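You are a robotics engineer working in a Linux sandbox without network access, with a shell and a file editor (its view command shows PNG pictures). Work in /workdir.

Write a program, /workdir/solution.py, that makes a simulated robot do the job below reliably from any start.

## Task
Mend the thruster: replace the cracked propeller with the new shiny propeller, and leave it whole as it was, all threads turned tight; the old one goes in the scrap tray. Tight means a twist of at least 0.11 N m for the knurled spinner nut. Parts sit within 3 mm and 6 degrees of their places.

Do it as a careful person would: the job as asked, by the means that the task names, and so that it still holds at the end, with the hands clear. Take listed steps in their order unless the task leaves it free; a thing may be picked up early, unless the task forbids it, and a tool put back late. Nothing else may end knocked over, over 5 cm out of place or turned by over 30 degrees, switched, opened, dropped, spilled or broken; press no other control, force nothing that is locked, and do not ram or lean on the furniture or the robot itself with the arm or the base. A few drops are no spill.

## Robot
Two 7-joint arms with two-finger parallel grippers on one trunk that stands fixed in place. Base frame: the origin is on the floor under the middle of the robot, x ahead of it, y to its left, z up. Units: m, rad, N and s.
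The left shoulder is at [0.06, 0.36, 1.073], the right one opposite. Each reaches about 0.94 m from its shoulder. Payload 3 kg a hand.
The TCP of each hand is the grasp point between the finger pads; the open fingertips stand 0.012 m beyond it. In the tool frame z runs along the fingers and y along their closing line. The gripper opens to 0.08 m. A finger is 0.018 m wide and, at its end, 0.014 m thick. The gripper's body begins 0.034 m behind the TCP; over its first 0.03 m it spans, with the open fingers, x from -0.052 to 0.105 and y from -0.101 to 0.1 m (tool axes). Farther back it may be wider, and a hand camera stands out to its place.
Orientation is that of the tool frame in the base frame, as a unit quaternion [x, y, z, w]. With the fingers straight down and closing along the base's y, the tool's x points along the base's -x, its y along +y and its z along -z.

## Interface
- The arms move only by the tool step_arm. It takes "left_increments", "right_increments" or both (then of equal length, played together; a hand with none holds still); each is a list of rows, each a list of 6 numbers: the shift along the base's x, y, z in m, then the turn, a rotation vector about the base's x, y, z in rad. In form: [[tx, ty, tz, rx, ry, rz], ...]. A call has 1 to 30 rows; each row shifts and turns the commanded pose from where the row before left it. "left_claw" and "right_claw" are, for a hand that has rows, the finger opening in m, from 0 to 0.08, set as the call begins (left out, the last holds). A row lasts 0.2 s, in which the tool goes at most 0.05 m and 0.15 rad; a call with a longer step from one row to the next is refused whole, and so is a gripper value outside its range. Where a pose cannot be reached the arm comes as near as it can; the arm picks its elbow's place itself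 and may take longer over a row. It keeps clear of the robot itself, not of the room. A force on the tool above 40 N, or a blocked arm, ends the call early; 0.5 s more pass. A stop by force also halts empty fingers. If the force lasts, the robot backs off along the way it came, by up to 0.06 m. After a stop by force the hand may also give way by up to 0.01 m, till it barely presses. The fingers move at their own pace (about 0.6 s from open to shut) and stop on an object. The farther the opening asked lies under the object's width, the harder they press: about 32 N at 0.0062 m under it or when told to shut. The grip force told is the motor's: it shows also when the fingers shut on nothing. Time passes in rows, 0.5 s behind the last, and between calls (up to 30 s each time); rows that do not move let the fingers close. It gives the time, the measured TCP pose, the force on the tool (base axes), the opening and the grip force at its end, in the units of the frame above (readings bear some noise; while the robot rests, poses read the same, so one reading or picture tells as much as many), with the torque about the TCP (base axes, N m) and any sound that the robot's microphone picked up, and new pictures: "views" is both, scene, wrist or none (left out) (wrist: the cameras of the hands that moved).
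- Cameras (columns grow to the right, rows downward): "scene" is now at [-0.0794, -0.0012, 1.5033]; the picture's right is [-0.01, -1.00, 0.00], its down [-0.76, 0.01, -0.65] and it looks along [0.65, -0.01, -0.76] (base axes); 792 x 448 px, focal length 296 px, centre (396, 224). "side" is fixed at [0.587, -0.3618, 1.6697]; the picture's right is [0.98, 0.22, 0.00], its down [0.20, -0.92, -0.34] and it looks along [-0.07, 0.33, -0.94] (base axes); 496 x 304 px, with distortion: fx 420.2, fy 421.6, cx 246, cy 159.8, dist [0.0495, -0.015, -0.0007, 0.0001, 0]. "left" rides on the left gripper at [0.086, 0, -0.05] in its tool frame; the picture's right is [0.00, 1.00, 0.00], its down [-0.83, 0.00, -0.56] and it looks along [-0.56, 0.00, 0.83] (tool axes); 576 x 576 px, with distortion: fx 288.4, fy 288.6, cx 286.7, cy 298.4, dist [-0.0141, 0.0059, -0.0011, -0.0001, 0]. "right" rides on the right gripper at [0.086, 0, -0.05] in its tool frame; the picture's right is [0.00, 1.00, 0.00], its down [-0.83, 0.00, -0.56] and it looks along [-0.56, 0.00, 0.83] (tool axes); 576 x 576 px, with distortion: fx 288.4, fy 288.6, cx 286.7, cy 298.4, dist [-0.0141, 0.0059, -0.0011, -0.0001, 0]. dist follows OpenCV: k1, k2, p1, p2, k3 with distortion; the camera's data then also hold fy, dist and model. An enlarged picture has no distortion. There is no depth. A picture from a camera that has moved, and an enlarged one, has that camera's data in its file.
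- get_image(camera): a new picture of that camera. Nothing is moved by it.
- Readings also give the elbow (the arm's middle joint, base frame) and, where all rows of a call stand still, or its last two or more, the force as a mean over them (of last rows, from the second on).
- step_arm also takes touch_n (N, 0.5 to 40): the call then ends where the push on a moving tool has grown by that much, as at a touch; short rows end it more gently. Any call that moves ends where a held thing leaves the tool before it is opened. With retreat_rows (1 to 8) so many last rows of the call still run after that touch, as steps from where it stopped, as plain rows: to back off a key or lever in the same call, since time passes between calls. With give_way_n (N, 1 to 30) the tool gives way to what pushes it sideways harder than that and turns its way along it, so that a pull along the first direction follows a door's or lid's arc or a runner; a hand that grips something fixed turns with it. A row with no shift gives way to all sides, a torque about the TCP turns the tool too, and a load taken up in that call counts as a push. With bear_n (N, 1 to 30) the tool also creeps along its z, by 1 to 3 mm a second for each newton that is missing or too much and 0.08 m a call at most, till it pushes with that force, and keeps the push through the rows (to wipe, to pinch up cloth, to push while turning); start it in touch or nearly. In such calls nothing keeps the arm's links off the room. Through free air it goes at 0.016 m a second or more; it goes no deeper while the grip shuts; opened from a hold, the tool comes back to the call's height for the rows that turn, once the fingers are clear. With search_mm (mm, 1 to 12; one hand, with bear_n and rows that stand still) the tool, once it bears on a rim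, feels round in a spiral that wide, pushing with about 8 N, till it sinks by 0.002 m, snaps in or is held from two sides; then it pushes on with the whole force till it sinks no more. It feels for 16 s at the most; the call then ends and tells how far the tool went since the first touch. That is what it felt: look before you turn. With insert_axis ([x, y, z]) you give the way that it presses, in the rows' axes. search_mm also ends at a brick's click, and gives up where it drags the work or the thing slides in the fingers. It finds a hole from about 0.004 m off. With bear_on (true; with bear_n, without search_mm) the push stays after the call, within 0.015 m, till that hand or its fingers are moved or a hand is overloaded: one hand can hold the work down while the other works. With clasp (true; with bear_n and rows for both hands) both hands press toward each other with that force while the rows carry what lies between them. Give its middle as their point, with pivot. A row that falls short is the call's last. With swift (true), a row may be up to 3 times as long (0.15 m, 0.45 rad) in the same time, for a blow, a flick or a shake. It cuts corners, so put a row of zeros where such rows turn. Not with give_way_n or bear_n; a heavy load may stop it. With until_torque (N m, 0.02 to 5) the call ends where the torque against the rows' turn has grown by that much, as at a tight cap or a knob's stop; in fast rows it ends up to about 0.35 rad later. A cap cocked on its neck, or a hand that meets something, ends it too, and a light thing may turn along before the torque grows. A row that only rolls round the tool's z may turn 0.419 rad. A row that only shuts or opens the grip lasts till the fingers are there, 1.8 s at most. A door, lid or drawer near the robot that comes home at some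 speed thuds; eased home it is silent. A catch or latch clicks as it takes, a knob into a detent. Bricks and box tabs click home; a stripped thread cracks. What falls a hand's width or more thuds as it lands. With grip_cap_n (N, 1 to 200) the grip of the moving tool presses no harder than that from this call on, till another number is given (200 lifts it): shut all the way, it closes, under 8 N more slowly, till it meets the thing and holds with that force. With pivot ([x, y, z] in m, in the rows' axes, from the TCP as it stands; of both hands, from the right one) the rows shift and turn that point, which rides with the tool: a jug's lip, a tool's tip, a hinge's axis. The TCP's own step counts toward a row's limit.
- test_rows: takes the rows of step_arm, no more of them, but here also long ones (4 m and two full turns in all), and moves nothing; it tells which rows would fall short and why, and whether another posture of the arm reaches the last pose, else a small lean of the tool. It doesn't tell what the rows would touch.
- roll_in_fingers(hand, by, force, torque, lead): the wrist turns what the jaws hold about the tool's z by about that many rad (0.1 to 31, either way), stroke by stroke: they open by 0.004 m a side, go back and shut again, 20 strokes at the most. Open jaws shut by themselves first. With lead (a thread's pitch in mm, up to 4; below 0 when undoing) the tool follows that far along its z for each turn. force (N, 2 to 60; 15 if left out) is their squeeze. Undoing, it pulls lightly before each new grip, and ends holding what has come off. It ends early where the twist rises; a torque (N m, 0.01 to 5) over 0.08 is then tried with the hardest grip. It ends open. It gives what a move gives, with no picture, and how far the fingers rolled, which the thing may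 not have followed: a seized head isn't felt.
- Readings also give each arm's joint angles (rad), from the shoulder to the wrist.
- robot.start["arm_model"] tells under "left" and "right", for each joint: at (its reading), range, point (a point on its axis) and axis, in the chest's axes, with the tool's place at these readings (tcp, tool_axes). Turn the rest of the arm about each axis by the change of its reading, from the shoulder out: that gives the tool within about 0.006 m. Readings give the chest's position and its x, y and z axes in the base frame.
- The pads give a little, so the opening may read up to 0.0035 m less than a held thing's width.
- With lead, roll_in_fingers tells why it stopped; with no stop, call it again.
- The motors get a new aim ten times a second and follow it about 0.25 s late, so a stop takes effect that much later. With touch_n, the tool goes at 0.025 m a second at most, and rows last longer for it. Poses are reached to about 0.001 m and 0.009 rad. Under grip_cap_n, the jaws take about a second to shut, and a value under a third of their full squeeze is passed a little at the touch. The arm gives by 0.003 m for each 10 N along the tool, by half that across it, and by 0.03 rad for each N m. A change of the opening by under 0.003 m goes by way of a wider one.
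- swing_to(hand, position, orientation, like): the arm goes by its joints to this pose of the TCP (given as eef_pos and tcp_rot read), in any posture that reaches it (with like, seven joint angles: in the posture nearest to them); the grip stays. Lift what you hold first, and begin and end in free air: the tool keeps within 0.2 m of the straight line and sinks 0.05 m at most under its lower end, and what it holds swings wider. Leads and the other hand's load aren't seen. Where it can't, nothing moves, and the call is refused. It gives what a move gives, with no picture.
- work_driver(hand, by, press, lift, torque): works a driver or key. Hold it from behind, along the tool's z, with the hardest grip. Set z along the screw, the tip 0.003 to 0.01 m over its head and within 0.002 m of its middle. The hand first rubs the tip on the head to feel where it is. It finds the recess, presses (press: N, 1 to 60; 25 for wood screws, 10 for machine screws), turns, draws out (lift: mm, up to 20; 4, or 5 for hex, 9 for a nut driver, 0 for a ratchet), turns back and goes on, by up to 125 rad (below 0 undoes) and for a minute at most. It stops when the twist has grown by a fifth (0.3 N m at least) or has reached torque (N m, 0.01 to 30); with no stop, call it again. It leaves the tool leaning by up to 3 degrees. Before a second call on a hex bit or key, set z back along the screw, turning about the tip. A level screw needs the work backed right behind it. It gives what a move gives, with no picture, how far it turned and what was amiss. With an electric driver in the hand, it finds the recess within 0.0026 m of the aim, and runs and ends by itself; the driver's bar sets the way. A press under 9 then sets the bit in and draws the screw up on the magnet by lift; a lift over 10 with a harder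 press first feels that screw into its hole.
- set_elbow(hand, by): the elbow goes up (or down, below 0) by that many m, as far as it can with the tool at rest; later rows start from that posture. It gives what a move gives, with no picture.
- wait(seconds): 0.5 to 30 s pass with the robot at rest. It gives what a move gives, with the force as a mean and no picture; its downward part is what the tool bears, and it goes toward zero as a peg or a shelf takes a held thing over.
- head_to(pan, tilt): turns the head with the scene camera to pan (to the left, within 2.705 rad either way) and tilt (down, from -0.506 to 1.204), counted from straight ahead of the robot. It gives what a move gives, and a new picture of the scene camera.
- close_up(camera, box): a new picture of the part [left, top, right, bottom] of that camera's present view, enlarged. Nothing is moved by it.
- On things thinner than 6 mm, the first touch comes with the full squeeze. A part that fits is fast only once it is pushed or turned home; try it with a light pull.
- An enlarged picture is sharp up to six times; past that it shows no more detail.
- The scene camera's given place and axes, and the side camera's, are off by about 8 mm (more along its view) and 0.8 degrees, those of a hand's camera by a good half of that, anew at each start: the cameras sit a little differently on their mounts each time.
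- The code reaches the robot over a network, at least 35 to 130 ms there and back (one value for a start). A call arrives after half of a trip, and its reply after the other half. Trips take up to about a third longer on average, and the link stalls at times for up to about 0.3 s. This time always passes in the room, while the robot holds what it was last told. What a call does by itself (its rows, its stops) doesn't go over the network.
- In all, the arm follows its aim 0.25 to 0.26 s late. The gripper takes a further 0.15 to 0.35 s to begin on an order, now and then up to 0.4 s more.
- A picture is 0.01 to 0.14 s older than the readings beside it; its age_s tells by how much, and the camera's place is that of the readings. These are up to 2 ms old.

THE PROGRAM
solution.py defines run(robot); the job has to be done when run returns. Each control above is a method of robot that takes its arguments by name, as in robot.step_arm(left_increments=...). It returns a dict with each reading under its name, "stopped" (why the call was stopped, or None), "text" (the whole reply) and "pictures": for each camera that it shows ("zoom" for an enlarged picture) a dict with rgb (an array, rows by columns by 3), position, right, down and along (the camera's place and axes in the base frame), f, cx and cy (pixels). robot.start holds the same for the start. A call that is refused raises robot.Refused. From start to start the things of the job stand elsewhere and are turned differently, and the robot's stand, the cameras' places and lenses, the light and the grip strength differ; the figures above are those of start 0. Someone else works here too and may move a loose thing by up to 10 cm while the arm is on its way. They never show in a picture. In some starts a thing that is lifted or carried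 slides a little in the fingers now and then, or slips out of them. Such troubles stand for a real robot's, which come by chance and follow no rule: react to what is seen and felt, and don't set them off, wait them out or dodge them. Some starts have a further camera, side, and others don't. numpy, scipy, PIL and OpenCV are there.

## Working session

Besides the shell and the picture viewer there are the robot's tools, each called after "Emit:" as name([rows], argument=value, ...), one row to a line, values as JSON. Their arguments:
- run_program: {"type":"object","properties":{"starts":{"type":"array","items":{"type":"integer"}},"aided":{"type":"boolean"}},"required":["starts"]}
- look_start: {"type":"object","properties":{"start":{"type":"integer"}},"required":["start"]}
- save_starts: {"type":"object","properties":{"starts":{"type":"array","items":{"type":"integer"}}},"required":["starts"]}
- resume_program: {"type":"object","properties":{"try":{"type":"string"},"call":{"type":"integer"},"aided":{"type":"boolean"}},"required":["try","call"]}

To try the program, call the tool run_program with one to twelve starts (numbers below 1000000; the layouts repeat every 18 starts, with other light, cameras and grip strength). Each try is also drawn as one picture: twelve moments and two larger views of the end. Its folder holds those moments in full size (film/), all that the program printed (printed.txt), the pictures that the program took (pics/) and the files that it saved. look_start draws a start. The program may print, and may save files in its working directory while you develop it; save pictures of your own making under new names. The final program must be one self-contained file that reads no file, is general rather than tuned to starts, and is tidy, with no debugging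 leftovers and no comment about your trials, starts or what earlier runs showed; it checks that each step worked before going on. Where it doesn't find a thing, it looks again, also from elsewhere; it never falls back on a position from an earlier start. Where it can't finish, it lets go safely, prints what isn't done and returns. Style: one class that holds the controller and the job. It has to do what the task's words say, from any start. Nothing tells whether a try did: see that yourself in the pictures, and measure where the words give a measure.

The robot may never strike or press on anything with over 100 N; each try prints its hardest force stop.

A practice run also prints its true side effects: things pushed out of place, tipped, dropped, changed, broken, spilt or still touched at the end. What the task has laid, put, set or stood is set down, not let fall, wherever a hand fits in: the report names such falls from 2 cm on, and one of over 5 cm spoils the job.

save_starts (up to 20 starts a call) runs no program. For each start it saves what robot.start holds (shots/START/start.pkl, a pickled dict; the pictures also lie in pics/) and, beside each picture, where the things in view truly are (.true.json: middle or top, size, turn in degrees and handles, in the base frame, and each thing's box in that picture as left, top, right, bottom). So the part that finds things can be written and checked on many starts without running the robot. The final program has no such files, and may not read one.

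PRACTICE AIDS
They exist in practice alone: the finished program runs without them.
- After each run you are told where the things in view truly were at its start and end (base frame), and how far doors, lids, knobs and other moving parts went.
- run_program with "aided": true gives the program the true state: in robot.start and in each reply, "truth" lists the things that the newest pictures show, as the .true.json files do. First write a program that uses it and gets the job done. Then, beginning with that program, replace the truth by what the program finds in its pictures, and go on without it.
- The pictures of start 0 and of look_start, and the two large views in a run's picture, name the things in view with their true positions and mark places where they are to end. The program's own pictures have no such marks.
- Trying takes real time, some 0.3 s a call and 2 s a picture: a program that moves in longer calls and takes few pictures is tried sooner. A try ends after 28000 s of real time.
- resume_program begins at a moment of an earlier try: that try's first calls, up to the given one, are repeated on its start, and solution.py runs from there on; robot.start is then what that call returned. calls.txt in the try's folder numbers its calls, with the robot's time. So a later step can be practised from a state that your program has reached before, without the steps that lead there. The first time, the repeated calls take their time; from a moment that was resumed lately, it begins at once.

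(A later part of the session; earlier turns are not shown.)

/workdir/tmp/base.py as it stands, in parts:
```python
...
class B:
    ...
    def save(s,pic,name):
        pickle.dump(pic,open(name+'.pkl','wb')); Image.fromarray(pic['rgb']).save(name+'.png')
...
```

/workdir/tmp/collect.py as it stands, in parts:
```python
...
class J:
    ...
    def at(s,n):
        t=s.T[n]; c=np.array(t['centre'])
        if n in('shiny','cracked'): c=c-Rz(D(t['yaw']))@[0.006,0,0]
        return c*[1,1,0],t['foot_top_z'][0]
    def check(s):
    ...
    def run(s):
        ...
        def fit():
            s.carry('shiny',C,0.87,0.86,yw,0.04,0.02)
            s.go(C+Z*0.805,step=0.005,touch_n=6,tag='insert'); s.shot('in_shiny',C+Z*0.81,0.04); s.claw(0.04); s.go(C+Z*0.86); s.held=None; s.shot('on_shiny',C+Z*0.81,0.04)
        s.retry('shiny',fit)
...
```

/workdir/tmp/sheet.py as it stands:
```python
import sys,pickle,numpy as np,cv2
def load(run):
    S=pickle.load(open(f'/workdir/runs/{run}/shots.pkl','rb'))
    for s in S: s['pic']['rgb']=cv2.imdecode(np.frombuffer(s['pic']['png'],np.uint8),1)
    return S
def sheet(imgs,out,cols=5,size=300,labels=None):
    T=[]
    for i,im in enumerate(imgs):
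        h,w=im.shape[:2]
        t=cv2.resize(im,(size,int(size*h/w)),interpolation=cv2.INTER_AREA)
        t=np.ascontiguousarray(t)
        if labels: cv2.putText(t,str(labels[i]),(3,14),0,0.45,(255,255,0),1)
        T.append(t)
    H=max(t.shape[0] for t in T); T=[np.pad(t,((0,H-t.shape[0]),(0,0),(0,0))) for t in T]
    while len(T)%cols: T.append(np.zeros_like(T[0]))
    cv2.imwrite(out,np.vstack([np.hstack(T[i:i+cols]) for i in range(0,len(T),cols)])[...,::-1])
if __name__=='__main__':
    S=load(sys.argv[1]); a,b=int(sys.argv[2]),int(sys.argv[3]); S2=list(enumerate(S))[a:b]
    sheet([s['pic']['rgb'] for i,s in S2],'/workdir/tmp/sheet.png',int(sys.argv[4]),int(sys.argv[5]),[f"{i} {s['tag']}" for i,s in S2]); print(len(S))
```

View /workdir/tmp/sheet.png

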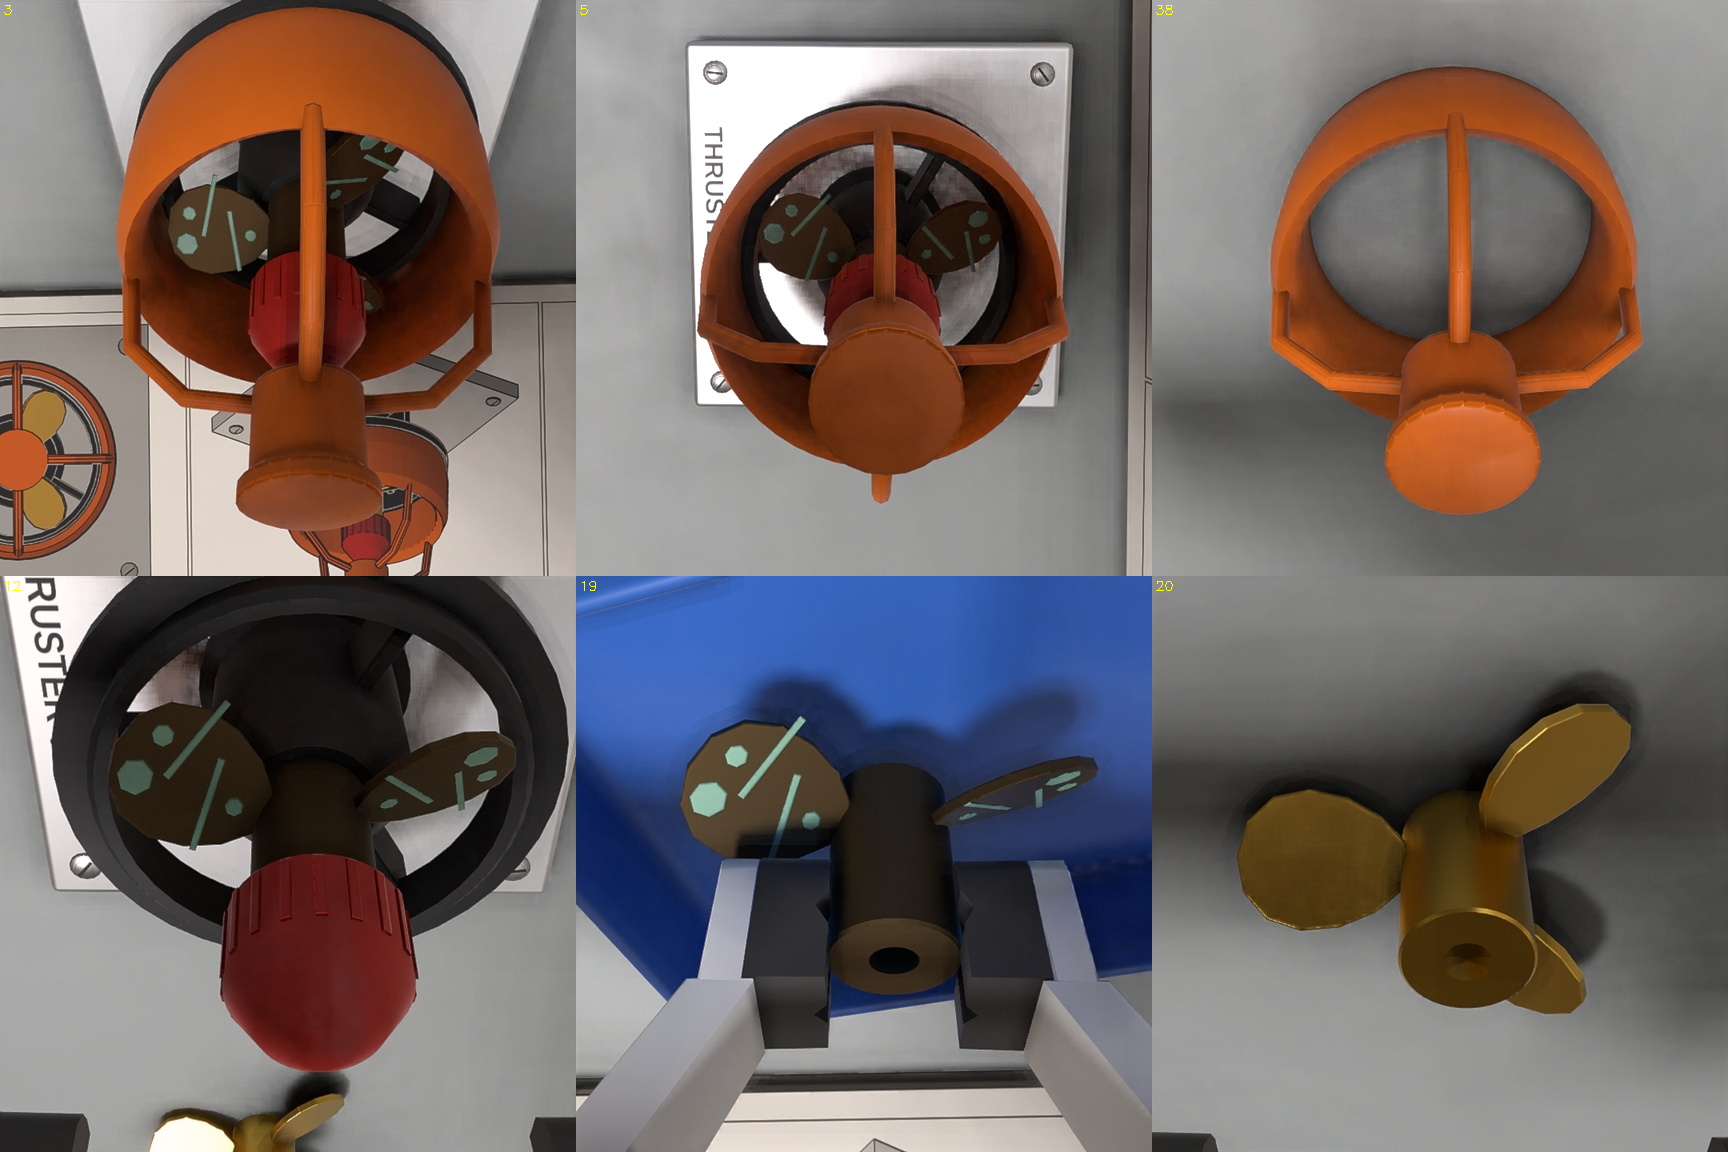

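```bash
cd /workdir; ls shots/3 shots/3/pics; ls runs/011_start3 runs/011_start3/pics | head -30; python - <<'E'
import sys; sys.path.insert(0,'tmp')
from sheet import *
ims=[];lab=[]
for k in range(18):
    s=pickle.load(open(f'shots/{k}/start.pkl','rb'))
    im=s['pictures']['scene']['rgb']; ims.append(im); lab.append(k)
sheet(ims,'tmp/sheet.png',4,480,lab)
E
```

```text
shots/3:
pics
start.pkl

shots/3/pics:
000_left.json
000_left.png
000_left.true.json
000_right.json
000_right.png
000_right.true.json
000_scene.json
000_scene.png
000_scene.true.json
000_side.json
000_side.png
000_side.true.json
runs/011_start3:
calls.txt
film
film.png
lost_shiny_70.pkl
lost_shiny_70.png
lost_shiny_81.pkl
lost_shiny_81.png
pics
printed.txt
solution.py

runs/011_start3/pics:
000_left.json
000_left.png
000_right.json
000_right.png
000_scene.json
000_scene.png
000_side.json
000_side.png
066_right.json
066_right.png
067_scene.json
067_scene.png
077_right.json
077_right.png
078_scene.json
078_scene.png
```

View /workdir/tmp/sheet.png

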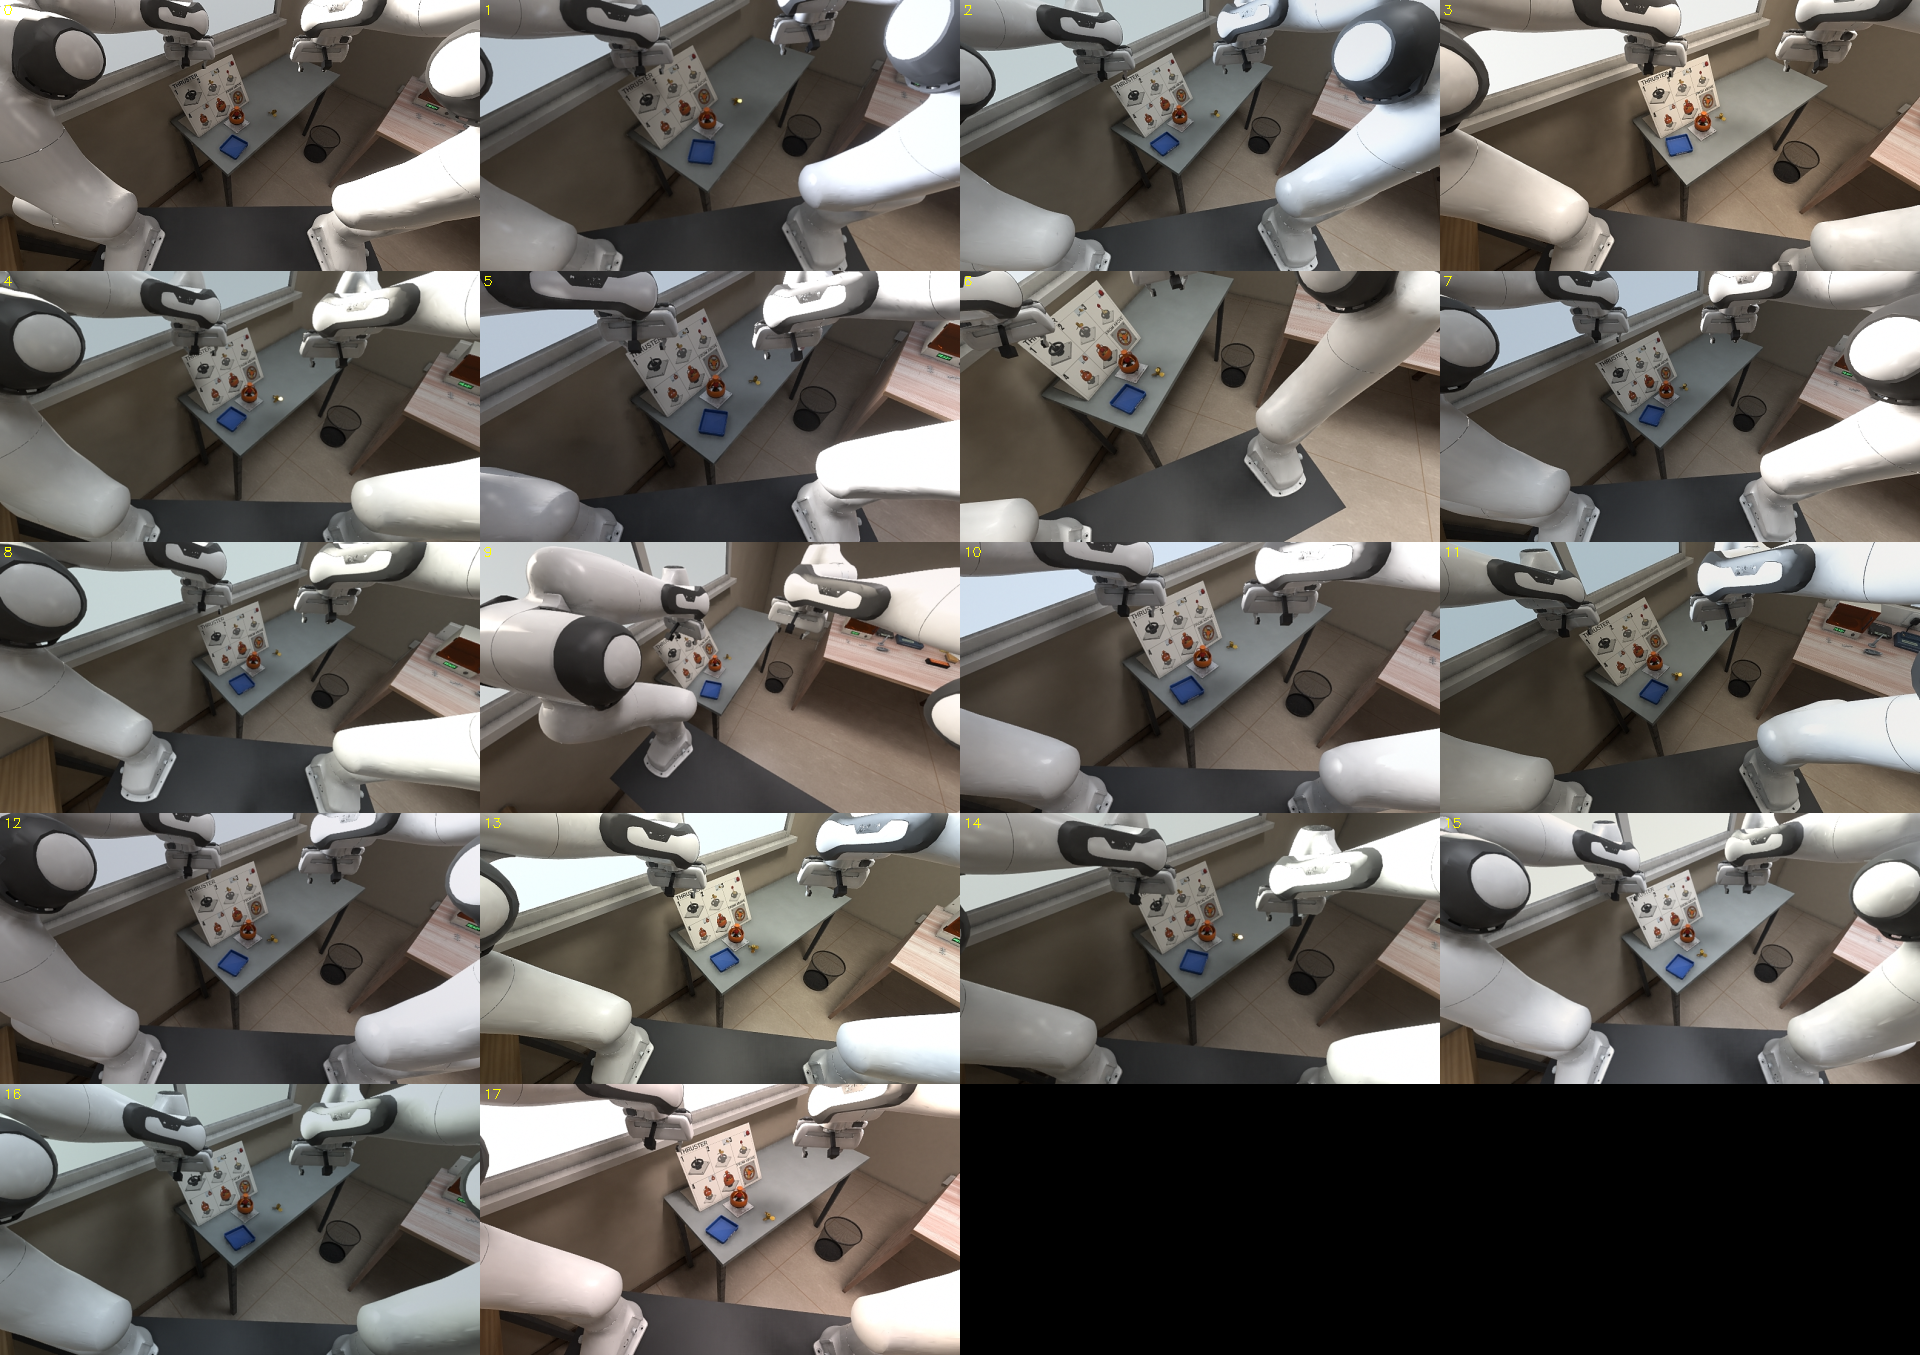

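```bash
cd /workdir; cat > tmp/fitlib.py <<'E'
import numpy as np, cv2
from scipy.spatial.transform import Rotation as Rot
from scipy.ndimage import map_coordinates
from scipy.optimize import least_squares
def Rz(a): return Rot.from_rotvec([0,0,a]).as_matrix()
def ring(profile,angles):
    return np.array([[r*np.cos(a),r*np.sin(a),z] for r,z in profile for a in angles])
FULL=np.linspace(0,2*np.pi,40,endpoint=False)
def guard(g):
    ro0,ro1,z1,ro2,hd,ri0,ri2,sr,sz1,sr2,sz2,sz3,st,rn,zn,rf,zf,H=g
    prof=[(ro0,0),(ro1,z1),(ro2,hd),(ri2,hd),(ri0,0)]
    P=[ring(prof,(a,a+np.pi/16)) for a in np.arange(32)*np.pi/16]
    ball=np.array([[np.cos(a)*np.cos(b),np.sin(a)*np.cos(b),np.sin(b)] for a in np.arange(8)*np.pi/4 for b in(-1.1,-.55,0,.55,1.1)])*st
    path=np.array([[sr,0,hd-2],[sr,0,sz1],[sr2,0,sz2],[rn,0,sz3]])
    for k in range(4):
        for a,b in zip(path,path[1:]): P.append(np.vstack([a+ball,b+ball])@Rz(k*np.pi/2).T)
    P.append(ring([(rn,zn),(rn,zf)],FULL)); P.append(ring([(rf,zf),(rf,H-1),(rf-1,H)],FULL))
    return [p/1000 for p in P]
G0=[38.5,41.2,15,39.5,33,36,37,39.5,48,26,60,62,2,11,60,13,81,85]
def nut(g):
    r0,z0,r1,z1,r2,z2,r3,z3,r4,H=g
    return [ring([(r0,0),(r0,z0),(r1,z1),(r2,z2),(r3,z3),(r4,H)],FULL)/1000]
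N0=[11.8,10,10.5,14,7.5,18,4,21,1,22]
def prop(g):
    rh,H,rc,a,b,egg,pitch,zc,th=g
    t=np.linspace(0,2*np.pi,20,endpoint=False)
    u=rc+a*np.cos(t); v=b*np.sin(t)*(1+egg/10*np.cos(t)); pitch=pitch/20
    B=np.vstack([np.c_[u,v,np.full(20,s*th)] for s in(-1,1)])@Rot.from_rotvec([pitch,0,0]).as_matrix().T+[0,0,zc]
    return [ring([(rh,0),(rh,H)],FULL)/1000]+[B@Rz(k*2*np.pi/3).T/1000 for k in range(3)]
P0=[9,26,20.5,12,10.5,1,10,6,0.8]
def hsv(rgb):
    h=cv2.cvtColor(cv2.GaussianBlur(rgb,(0,0),0.8).astype(np.float32)/255,cv2.COLOR_RGB2HSV)
    return h[...,0],h[...,1],h[...,2]
def mask(rgb,kind):
    h,s,v=hsv(rgb); h=(h+60)%360-60
    if kind=='guard': return (h>9)&(h<34)&(s>0.5)&(v>0.08)
    if kind=='nut': return (h>-20)&(h<9)&(s>0.4)&(v>0.08)
    if kind=='shiny': return (h>28)&(h<65)&(s>0.42)&(v>0.08)
    if kind=='cracked': return ((h>15)&(h<60)&(s>0.3)&(v>0.04))|((h>100)&(h<170)&(s>0.2))
def view(pic,cal=np.zeros(6)):
    A=np.array([pic['right'],pic['down'],pic['along']]); u,_,vt=np.linalg.svd(A); A=u@vt
    return dict(o=np.array(pic['position'])+cal[:3]@A,A=Rot.from_rotvec(cal[3:]).as_matrix()@A,f=pic['f'],c=np.array([pic['cx'],pic['cy']]))
def project(v,X):
    q=(X-v['o'])@v['A'].T
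    return v['f']*q[:,:2]/q[:,2:]+v['c']
def outline(v,pieces,p,R,shape=(576,576),step=7):
    img=np.zeros(shape,np.uint8); out=[]
    for k,P in enumerate(pieces):
        uv=project(v,P@R.T+p); i=cv2.convexHull(uv.astype(np.float32),returnPoints=False)[:,0]
        cv2.fillConvexPoly(img,np.round(uv[i]*16).astype(np.int32),1,shift=4)
        j=np.roll(i,-1); d=uv[j]-uv[i]; L=np.hypot(*d.T)+1e-9; cum=np.r_[0,np.cumsum(L)]
        s=np.arange(step/2,cum[-1],step); e=np.searchsorted(cum,s)-1; t=(s-cum[e])/L[e]
        n=np.c_[d[e,1],-d[e,0]]/L[e,None]
        out.append(np.c_[np.full(len(e),k),i[e],j[e],t,n,uv[i[e]]+d[e]*t[:,None]])
    o=np.vstack(out); q=o[:,6:8]+2.5*o[:,4:6]
    ok=map_coordinates(img,q.T[::-1],order=0,cval=1)==0
    return o[ok],img
def pts(pieces,o):
    off=np.r_[0,np.cumsum([len(P) for P in pieces])]; V=np.vstack(pieces); k=off[o[:,0].astype(int)]
    return V[k+o[:,1].astype(int)]*(1-o[:,3:4])+V[k+o[:,2].astype(int)]*o[:,3:4]
def edges(soft,uv,n,reach):
    s=np.arange(-reach,reach+1.); q=uv[:,None]+n[:,None]*s[None,:,None]
    val=map_coordinates(soft,[q[...,1],q[...,0]],order=1,cval=np.nan)-0.5
    cross=(val[:,:-1]>0)&(val[:,1:]<=0); k=np.argmin(np.where(cross,abs(s[:-1]+.5),1e9),1); r=np.arange(len(k)); ok=cross[r,k]
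    a,b=val[r,k],val[r,k+1]; d=s[k]+a/np.where(ok,a-b,1)
    return uv+n*d[:,None],ok
E
cat > tmp/geo.py <<'E'
import sys; sys.path.insert(0,'tmp')
from fitlib import *; from sheet import *
data={r:load(r) for r in('012_start6','012_start9')}
items=[]
for ri,(r,S) in enumerate(data.items()):
    for i,s in enumerate(S):
        t=s['tag']; T=s['T']
        for kind,tags in(('guard',('cal','hover_guard')),('nut',('onshaft','hover_nut','open_nut','on_nut')),('shiny',('hover_shiny','on_shiny'))):
            if t in tags:
                tt=T[kind]; c=np.array(tt['centre']); yaw=np.radians(tt['yaw'])
                if kind=='shiny': c=c-Rz(yaw)@[0.006,0,0]
                c[2]=tt['foot_top_z'][0]
                key=(r,kind,tuple(np.round(c*200)))
                items.append(dict(run=ri,kind=kind,c=c,yaw=yaw,pic=s['pic'],key=key,i=i,soft=cv2.GaussianBlur(mask(s['pic']['rgb'],kind).astype(np.float32),(0,0),1)))
keys=sorted({it['key'] for it in items}); print(len(items),len(keys))
sl={'guard':(guard,slice(0,18)),'nut':(nut,slice(18,28)),'shiny':(prop,slice(28,37))}
P0[6]=float(sys.argv[1])
x0=np.r_[G0,N0,P0,np.zeros(12),np.zeros(4*len(keys))].astype(float); x=x0.copy()
def state(x,it,M):
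    c=x[37+6*it['run']:43+6*it['run']]/1000; k=49+4*keys.index(it['key']); d=x[k:k+4]/1000
    return view(it['pic'],c),M[it['kind']],it['c']+d[:3],Rz(it['yaw']+d[3]*20)
models=lambda x:{k:f(x[s]) for k,(f,s) in sl.items()}
sig=np.r_[np.full(37,5.),np.tile([5,5,5,8,8,8],2),np.tile([.4,.4,.1,.5],len(keys))]; sig[17]=.1; sig[27]=.3; sig[29]=.1
for reach in(40,30,20,12,8,6,5):
    M=models(x); obs=[]
    for it in items:
        v,P,p,R=state(x,it,M); o,_=outline(v,P,p,R); e,ok=edges(it['soft'],o[:,6:8],o[:,4:6],reach); obs.append((o[ok],e[ok]))
    def res(x):
        M=models(x); r=[]
        for it,(o,e) in zip(items,obs):
            v,P,p,R=state(x,it,M); d=((project(v,pts(P,o)@R.T+p)-e)*o[:,4:6]).sum(1); s=reach/4
            r.append(np.sign(d)*np.sqrt(np.log1p((d/s)**2))*0.5)
        return np.r_[np.concatenate(r),(x-x0)/sig]
    sol=least_squares(res,x,max_nfev=4,diff_step=None); x=sol.x; print(reach,round(sol.cost),len(sol.fun))
np.set_printoptions(precision=1,suppress=True,linewidth=200)
print(x[:18]);print(x[18:28]);print(x[28:37]);print(x[37:49]);print(x[49:].reshape(-1,4))
np.save('tmp/geo.npy',x)
M=models(x); ims=[]
for it in items:
    v,P,p,R=state(x,it,M); o,_=outline(v,P,p,R,step=4); im=it['pic']['rgb'].copy()
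    for u in o[:,6:8]: cv2.circle(im,tuple(np.round(u).astype(int).tolist()),1,(0,255,255),-1)
    ims.append(im)
pickle.dump(ims,open('tmp/ims.pkl','wb')); print([(i,it['kind']) for i,it in enumerate(items)])
E
time python tmp/geo.py 10
```

```text
32 12
40 300 8565
30 148 9174
20 205 9254
12 332 9142
8 501 9050
6 656 8948
5 768 8868
[41.1 41.9 17.6 40.9 31.1 36.7 36.3 36.4 48.9 24.  61.8 63.4  2.1 11.  60.8 12.9 81.4 84.9]
[12.3 10.2 10.8 13.2  8.  17.5  6.2 19.   2.  22. ]
[ 8.6 26.  19.8 12.5 10.   2.  10.1  7.6 -0.7]
[ 1.2  3.8 -5.8 -8.8  2.2 -6.4 -3.6 -3.8  1.  -1.   5.3  1. ]
[[ 1.1 -0.2 -0.2 -0.1]
 [ 0.6 -0.6 -0.   0.1]
 [ 0.8 -0.3  0.   0.1]
 [ 1.4 -0.3  0.1 -0.1]
 [ 0.5 -0.6  0.  -0.4]
 [ 0.8 -0.5  0.1  0. ]
 [-0.8  0.2  0.  -0.2]
 [-0.4  0.8  0.1 -0.2]
 [ 0.1  0.1 -0.1 -0. ]
 [-0.2  0.3  0.  -0. ]
 [-0.6 -0.1 -0.  -0.2]
 [-0.9 -0.4 -0.  -0.1]]
[(0, 'guard'), (1, 'guard'), (2, 'guard'), (3, 'guard'), (4, 'guard'), (5, 'guard'), (6, 'guard'), (7, 'guard'), (8, 'nut'), (9, 'shiny'), (10, 'shiny'), (11, 'nut'), (12, 'nut'), (13, 'nut'), (14, 'guard'), (15, 'guard'), (16, 'guard'), (17, 'guard'), (18, 'guard'), (19, 'guard'), (20, 'guard'), (21, 'guard'), (22, 'nut'), (23, 'shiny'), (24, 'shiny'), (25, 'nut'), (26, 'nut'), (27, 'nut'), (28, 'nut'), (29, 'nut'), (30, 'nut'), (31, 'guard')]
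real	0m32.650s
user	0m29.633s
sys	0m0.976s
```

```bash
cd /workdir; python - <<'E'
import sys; sys.path.insert(0,'tmp')
from sheet import *
ims=pickle.load(open('tmp/ims.pkl','rb')); idx=[1,3,5,7,15,17,31,8,11,9,10,23]
sheet([ims[i] for i in idx],'tmp/sheet.png',4,450,idx)
E
```

```text
(no output)
```

View /workdir/tmp/sheet.png

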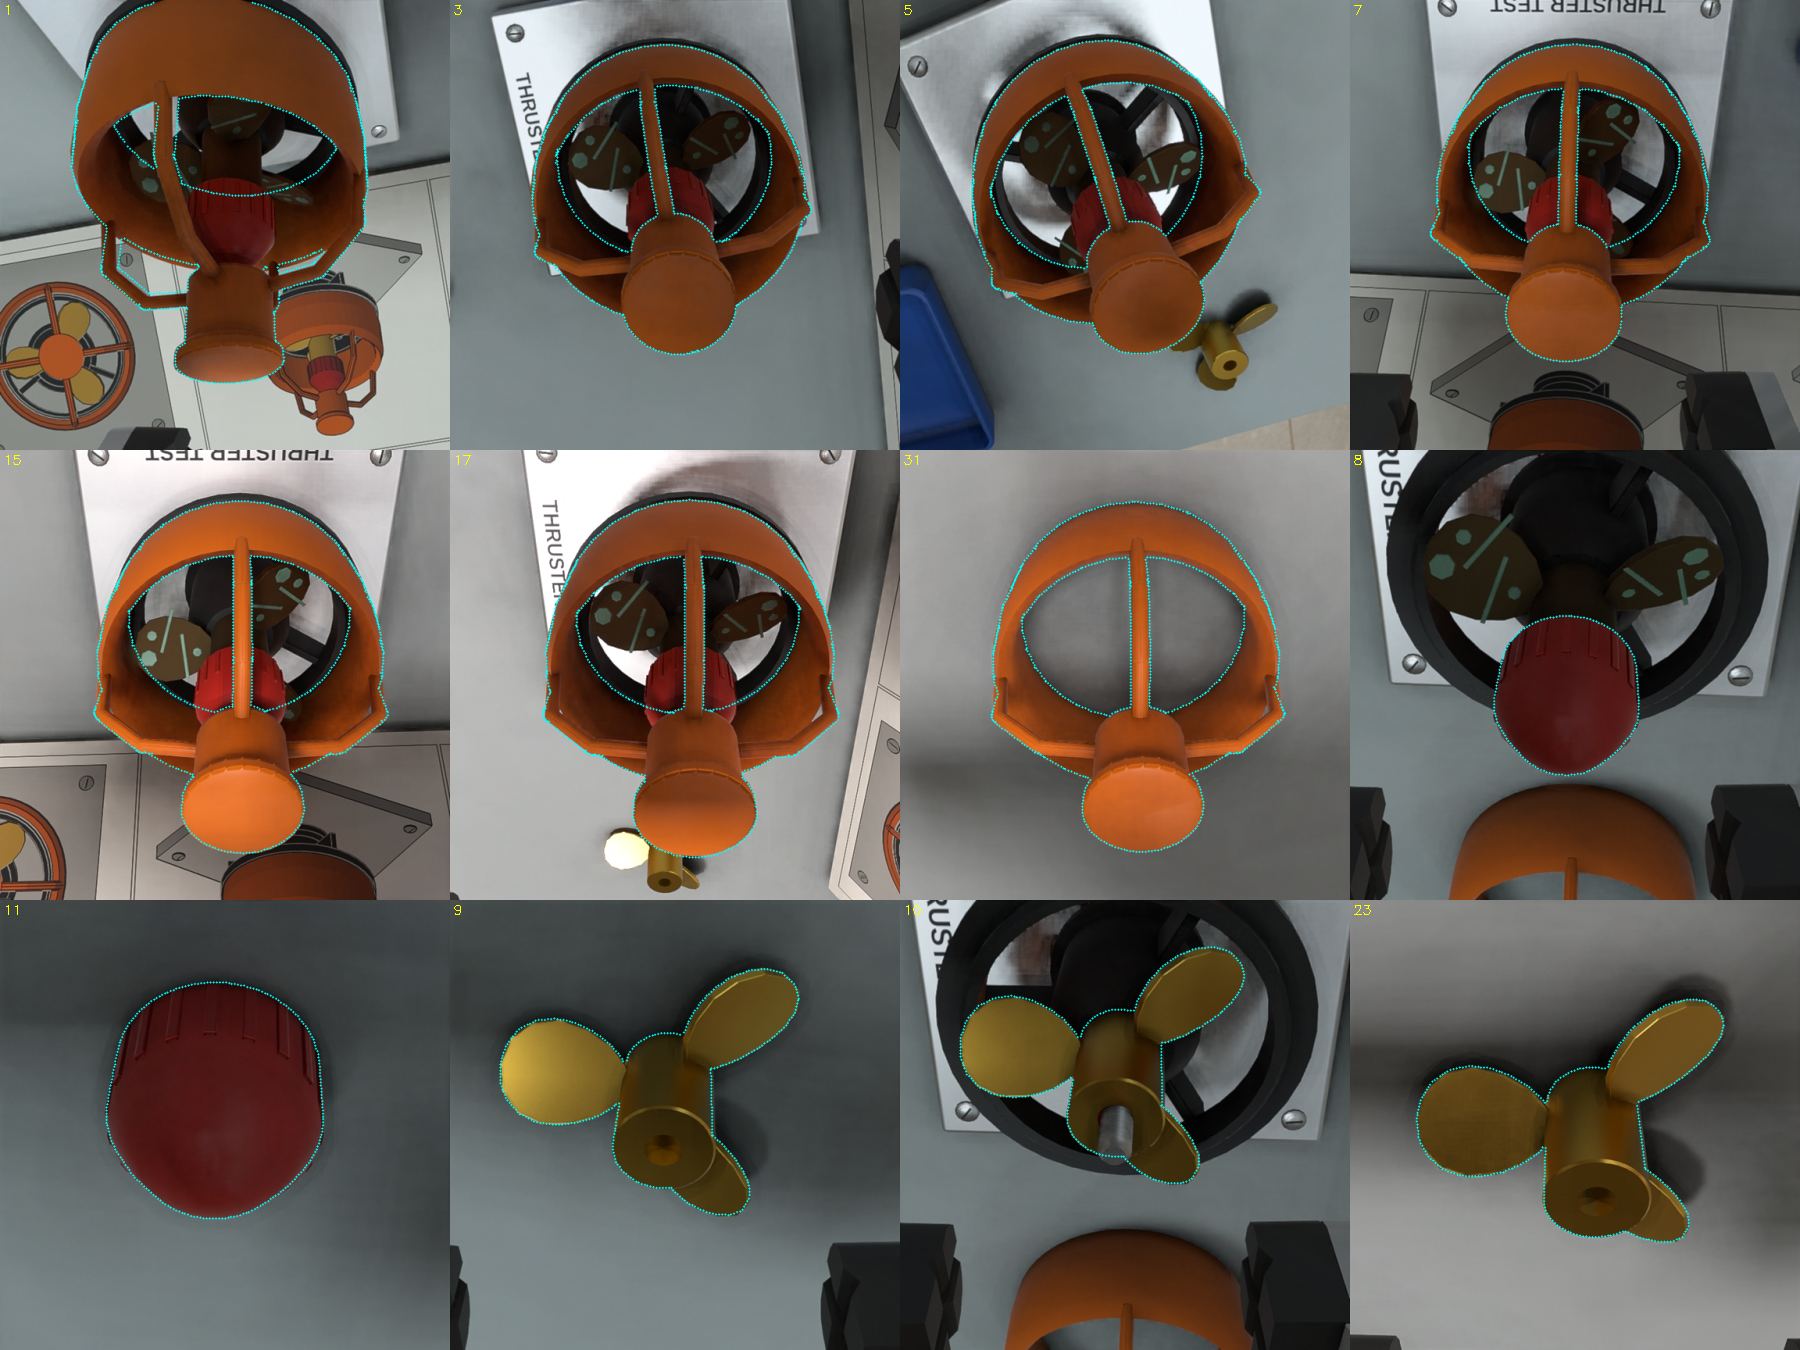

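```bash
cd /workdir; python - <<'E'
import re
s=open('tmp/geo.py').read()
s=s.replace("for reach in(40,30,20,12,8,6,5):","x=np.load('tmp/geo.npy')\nfor reach in(12,10,8,8,6,6,6,5,5,5,5,5):")
s=s.replace("r.append(np.sign(d)*np.sqrt(np.log1p((d/s)**2))*0.5)","r.append(d)").replace("return np.r_[np.concatenate(r),(x-x0)/sig]","return np.concatenate(r)")
s=s.replace("sol=least_squares(res,x,max_nfev=4,diff_step=None); x=sol.x; print(reach,round(sol.cost),len(sol.fun))",
"r=res(x); J=np.column_stack([(res(x+e*1e-3)-r)/1e-3 for e in np.eye(len(x))]); w=0.2/(1+(r/(reach/4))**2); x=x-np.linalg.solve(J.T*w@J+np.diag(1/sig**2),J.T*w@r+(x-x0)/sig**2); print(reach,np.median(abs(r)).round(2),len(r))")
s=s.replace("print(x[49:].reshape(-1,4))","[print(k[:2],np.array(k[2])/200,d) for k,d in zip(keys,x[49:].reshape(-1,4))]")
open('tmp/geo2.py','w').write(s)
E
time python tmp/geo2.py 10
```

```text
32 12
12 0.95 9058
10 0.97 9000
8 0.96 8947
8 0.95 8947
6 0.93 8847
6 0.92 8858
6 0.92 8856
5 0.9 8777
5 0.89 8777
5 0.89 8790
5 0.89 8782
5 0.89 8774
[41.1 41.8 19.  40.8 31.2 36.7 36.3 36.3 48.9 24.  61.8 63.5  2.1 11.  60.8 12.9 81.4 84.9]
[12.3 10.1 11.1 12.7  8.1 17.5  4.7 20.1  2.  22. ]
[ 8.6 26.  19.8 12.5 10.   2.  10.2  7.5 -0.7]
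[ 1.2  3.8 -5.8 -8.9  2.1 -6.3 -3.6 -3.8  1.  -1.   5.3  1. ]
('012_start6', 'guard') [0.6 0.  0.8] [ 1.1 -0.2 -0.2 -0.1]
('012_start6', 'guard') [ 0.7 -0.1  0.7] [ 0.6 -0.5 -0.   0.1]
('012_start6', 'nut') [ 0.5 -0.1  0.7] [ 0.8 -0.3  0.   0.1]
('012_start6', 'nut') [0.6 0.  0.8] [ 1.4 -0.3  0.1 -0.1]
('012_start6', 'shiny') [ 0.6 -0.1  0.7] [ 0.5 -0.6  0.  -0.4]
('012_start6', 'shiny') [0.6 0.  0.8] [ 0.8 -0.6  0.1  0. ]
('012_start9', 'guard') [0.6 0.5 0.8] [-0.8  0.2  0.  -0.2]
('012_start9', 'guard') [0.8 0.4 0.7] [-0.4  0.8  0.1 -0.2]
('012_start9', 'nut') [0.5 0.3 0.7] [ 0.1  0.1 -0.1  0. ]
('012_start9', 'nut') [0.6 0.5 0.8] [-0.2  0.3  0.   0. ]
('012_start9', 'shiny') [0.6 0.5 0.8] [-0.6 -0.1 -0.1 -0.2]
('012_start9', 'shiny') [0.7 0.4 0.7] [-0.9 -0.4 -0.1 -0.1]
[(0, 'guard'), (1, 'guard'), (2, 'guard'), (3, 'guard'), (4, 'guard'), (5, 'guard'), (6, 'guard'), (7, 'guard'), (8, 'nut'), (9, 'shiny'), (10, 'shiny'), (11, 'nut'), (12, 'nut'), (13, 'nut'), (14, 'guard'), (15, 'guard'), (16, 'guard'), (17, 'guard'), (18, 'guard'), (19, 'guard'), (20, 'guard'), (21, 'guard'), (22, 'nut'), (23, 'shiny'), (24, 'shiny'), (25, 'nut'), (26, 'nut'), (27, 'nut'), (28, 'nut'), (29, 'nut'), (30, 'nut'), (31, 'guard')]
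real	0m12.561s
user	0m12.329s
sys	0m0.445s
```

```bash
cd /workdir; python - <<'E'
import json,glob,numpy as np
for k in range(18):
    T={}
    for f in glob.glob(f'shots/{k}/pics/*.true.json'):
        d=json.load(open(f)); d=d if isinstance(d,list) else d.get('things',d)
        for t in d:
            if 'centre' in t: T[t['name'].split()[0]]=t
    sh=np.array([0.06,0.36 if k==9 else -0.36]); c=np.array(T['duct']['centre'][:2]); y=np.radians(T['duct']['yaw']); Rm=np.array([[np.cos(y),np.sin(y)],[-np.sin(y),np.cos(y)]])
    print(k,'axis %.2f prop %.2f tray %.2f'%tuple(np.linalg.norm(np.array(T[n]['centre'][:2])-sh) for n in('duct','shiny','scrap')),np.round(Rm@(T['shiny']['centre'][:2]-c),2),np.round(Rm@(T['scrap']['centre'][:2]-c),2))
E
grep -h -i -A3 "test_rows\|fall short\|reach" runs/00*/printed.txt | cut -c1-300 | head -20
python - <<'E'
import pickle
s=pickle.load(open('/workdir/shots/0/start.pkl','rb')); print([k for k in s]); print({k:v for k,v in s['pictures']['right'].items() if k!='rgb'}); print(s['arm_model']['right']); print(s['head pan, tilt'] if 'head pan, tilt' in s else '')
E
```

```text
0 axis 0.68 prop 0.68 tray 0.55 [ 0.21 -0.09] [-0.13 -0.11]
1 axis 0.58 prop 0.67 tray 0.49 [ 0.23 -0.01] [-0.13 -0.07]
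2 axis 0.69 prop 0.66 tray 0.63 [ 0.18 -0.12] [-0.17 -0.04]
3 axis 0.68 prop 0.73 tray 0.65 [0.15 0.  ] [-0.16 -0.01]
4 axis 0.69 prop 0.65 tray 0.63 [ 0.12 -0.1 ] [-0.15 -0.03]
5 axis 0.58 prop 0.58 tray 0.47 [ 0.19 -0.09] [-0.12 -0.09]
6 axis 0.68 prop 0.58 tray 0.59 [ 0.04 -0.12] [-0.14 -0.07]
7 axis 0.68 prop 0.70 tray 0.62 [ 0.13 -0.02] [-0.15 -0.04]
8 axis 0.63 prop 0.70 tray 0.56 [ 0.21 -0.01] [-0.14 -0.06]
9 axis 0.50 prop 0.65 tray 0.34 [ 0.15 -0.01] [-0.16 -0.07]
10 axis 0.68 prop 0.76 tray 0.60 [0.21 0.  ] [-0.15 -0.06]
11 axis 0.68 prop 0.56 tray 0.56 [ 0.02 -0.13] [-0.13 -0.1 ]
12 axis 0.68 prop 0.61 tray 0.59 [ 0.09 -0.1 ] [-0.17 -0.07]
13 axis 0.68 prop 0.59 tray 0.59 [ 0.03 -0.1 ] [-0.14 -0.07]
14 axis 0.73 prop 0.69 tray 0.64 [ 0.13 -0.09] [-0.14 -0.07]
15 axis 0.68 prop 0.55 tray 0.56 [-0.01 -0.13] [-0.15 -0.11]
16 axis 0.74 prop 0.72 tray 0.61 [ 0.16 -0.09] [-0.14 -0.11]
17 axis 0.68 prop 0.57 tray 0.60 [ 0.06 -0.14] [-0.16 -0.07]
['stopped', 'text', 'time', 'left_eef_pos', 'left_tcp_rot', 'left_contact_force', 'left_moment', 'left_gripper_width', 'left_grasp_force', 'left_joint angles', 'left_elbow', 'right_eef_pos', 'right_tcp_rot', 'right_contact_force', 'right_moment', 'right_gripper_width', 'right_grasp_force', 'right_joint angles', 'right_elbow', 'chest position', 'chest axes', 'head pan, tilt', 'pictures', 'arm_model']
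{'position': array([ 0.4944, -0.3068,  1.1708]), 'right': array([-9.e-04,  1.e+00,  3.e-04]), 'down': array([8.277e-01, 5.000e-04, 5.612e-01]), 'along': array([ 5.612e-01,  6.000e-04, -8.277e-01]), 'f': 288.4, 'cx': 286.7, 'cy': 298.4, 'fy': 288.6, 'dist': array([-0.0141,  0.0059, -0.0011, -0.0001,  0.    ]), 'model': 'radial', 'age_s': 0.036}
{'at': [0.06021, -0.10681, 0.03944, 2.06647, 0.00454, 1.18176, 0.09756], 'range': [[-2.86234, 2.86234], [-1.72788, 1.72788], [-2.86234, 2.86234], [0.10472, 3.03687], [-2.86234, 2.86234], [-0.57596, 3.12414], [-3.64774, 2.07694]], 'point': [[0.06, -0.36, 0.0], [0.06, -0.36, 0.0], [0.0264, -0.362, 0.3142], [0.108, -0.3538, 0.323], [0.4927, -0.3158, 0.2537], [0.4927, -0.3158, 0.2537], [0.5803, -0.3072, 0.1467]], 'axis': [[0.0, 0.0, 1.0], [-0.0602, 0.9982, 0.0], [-0.1063, -0.0064, 0.9943], [-0.0993, 0.9951, -0.0042], [0.9209, 0.0903, -0.3793], [-0.0976, 0.9952, 0.0], [0.0001, 0.0, -1.0]], 'slides': [False, False, False, False, False, False, False], 'tcp': [0.5803, -0.3072, 0.0467], 'tool_axes': [[-1.0, -0.0001, -0.0001], [-0.0001, 1.0, 0.0], [0.0001, 0.0, -1.0]]}
[-0.014, 0.859]
```

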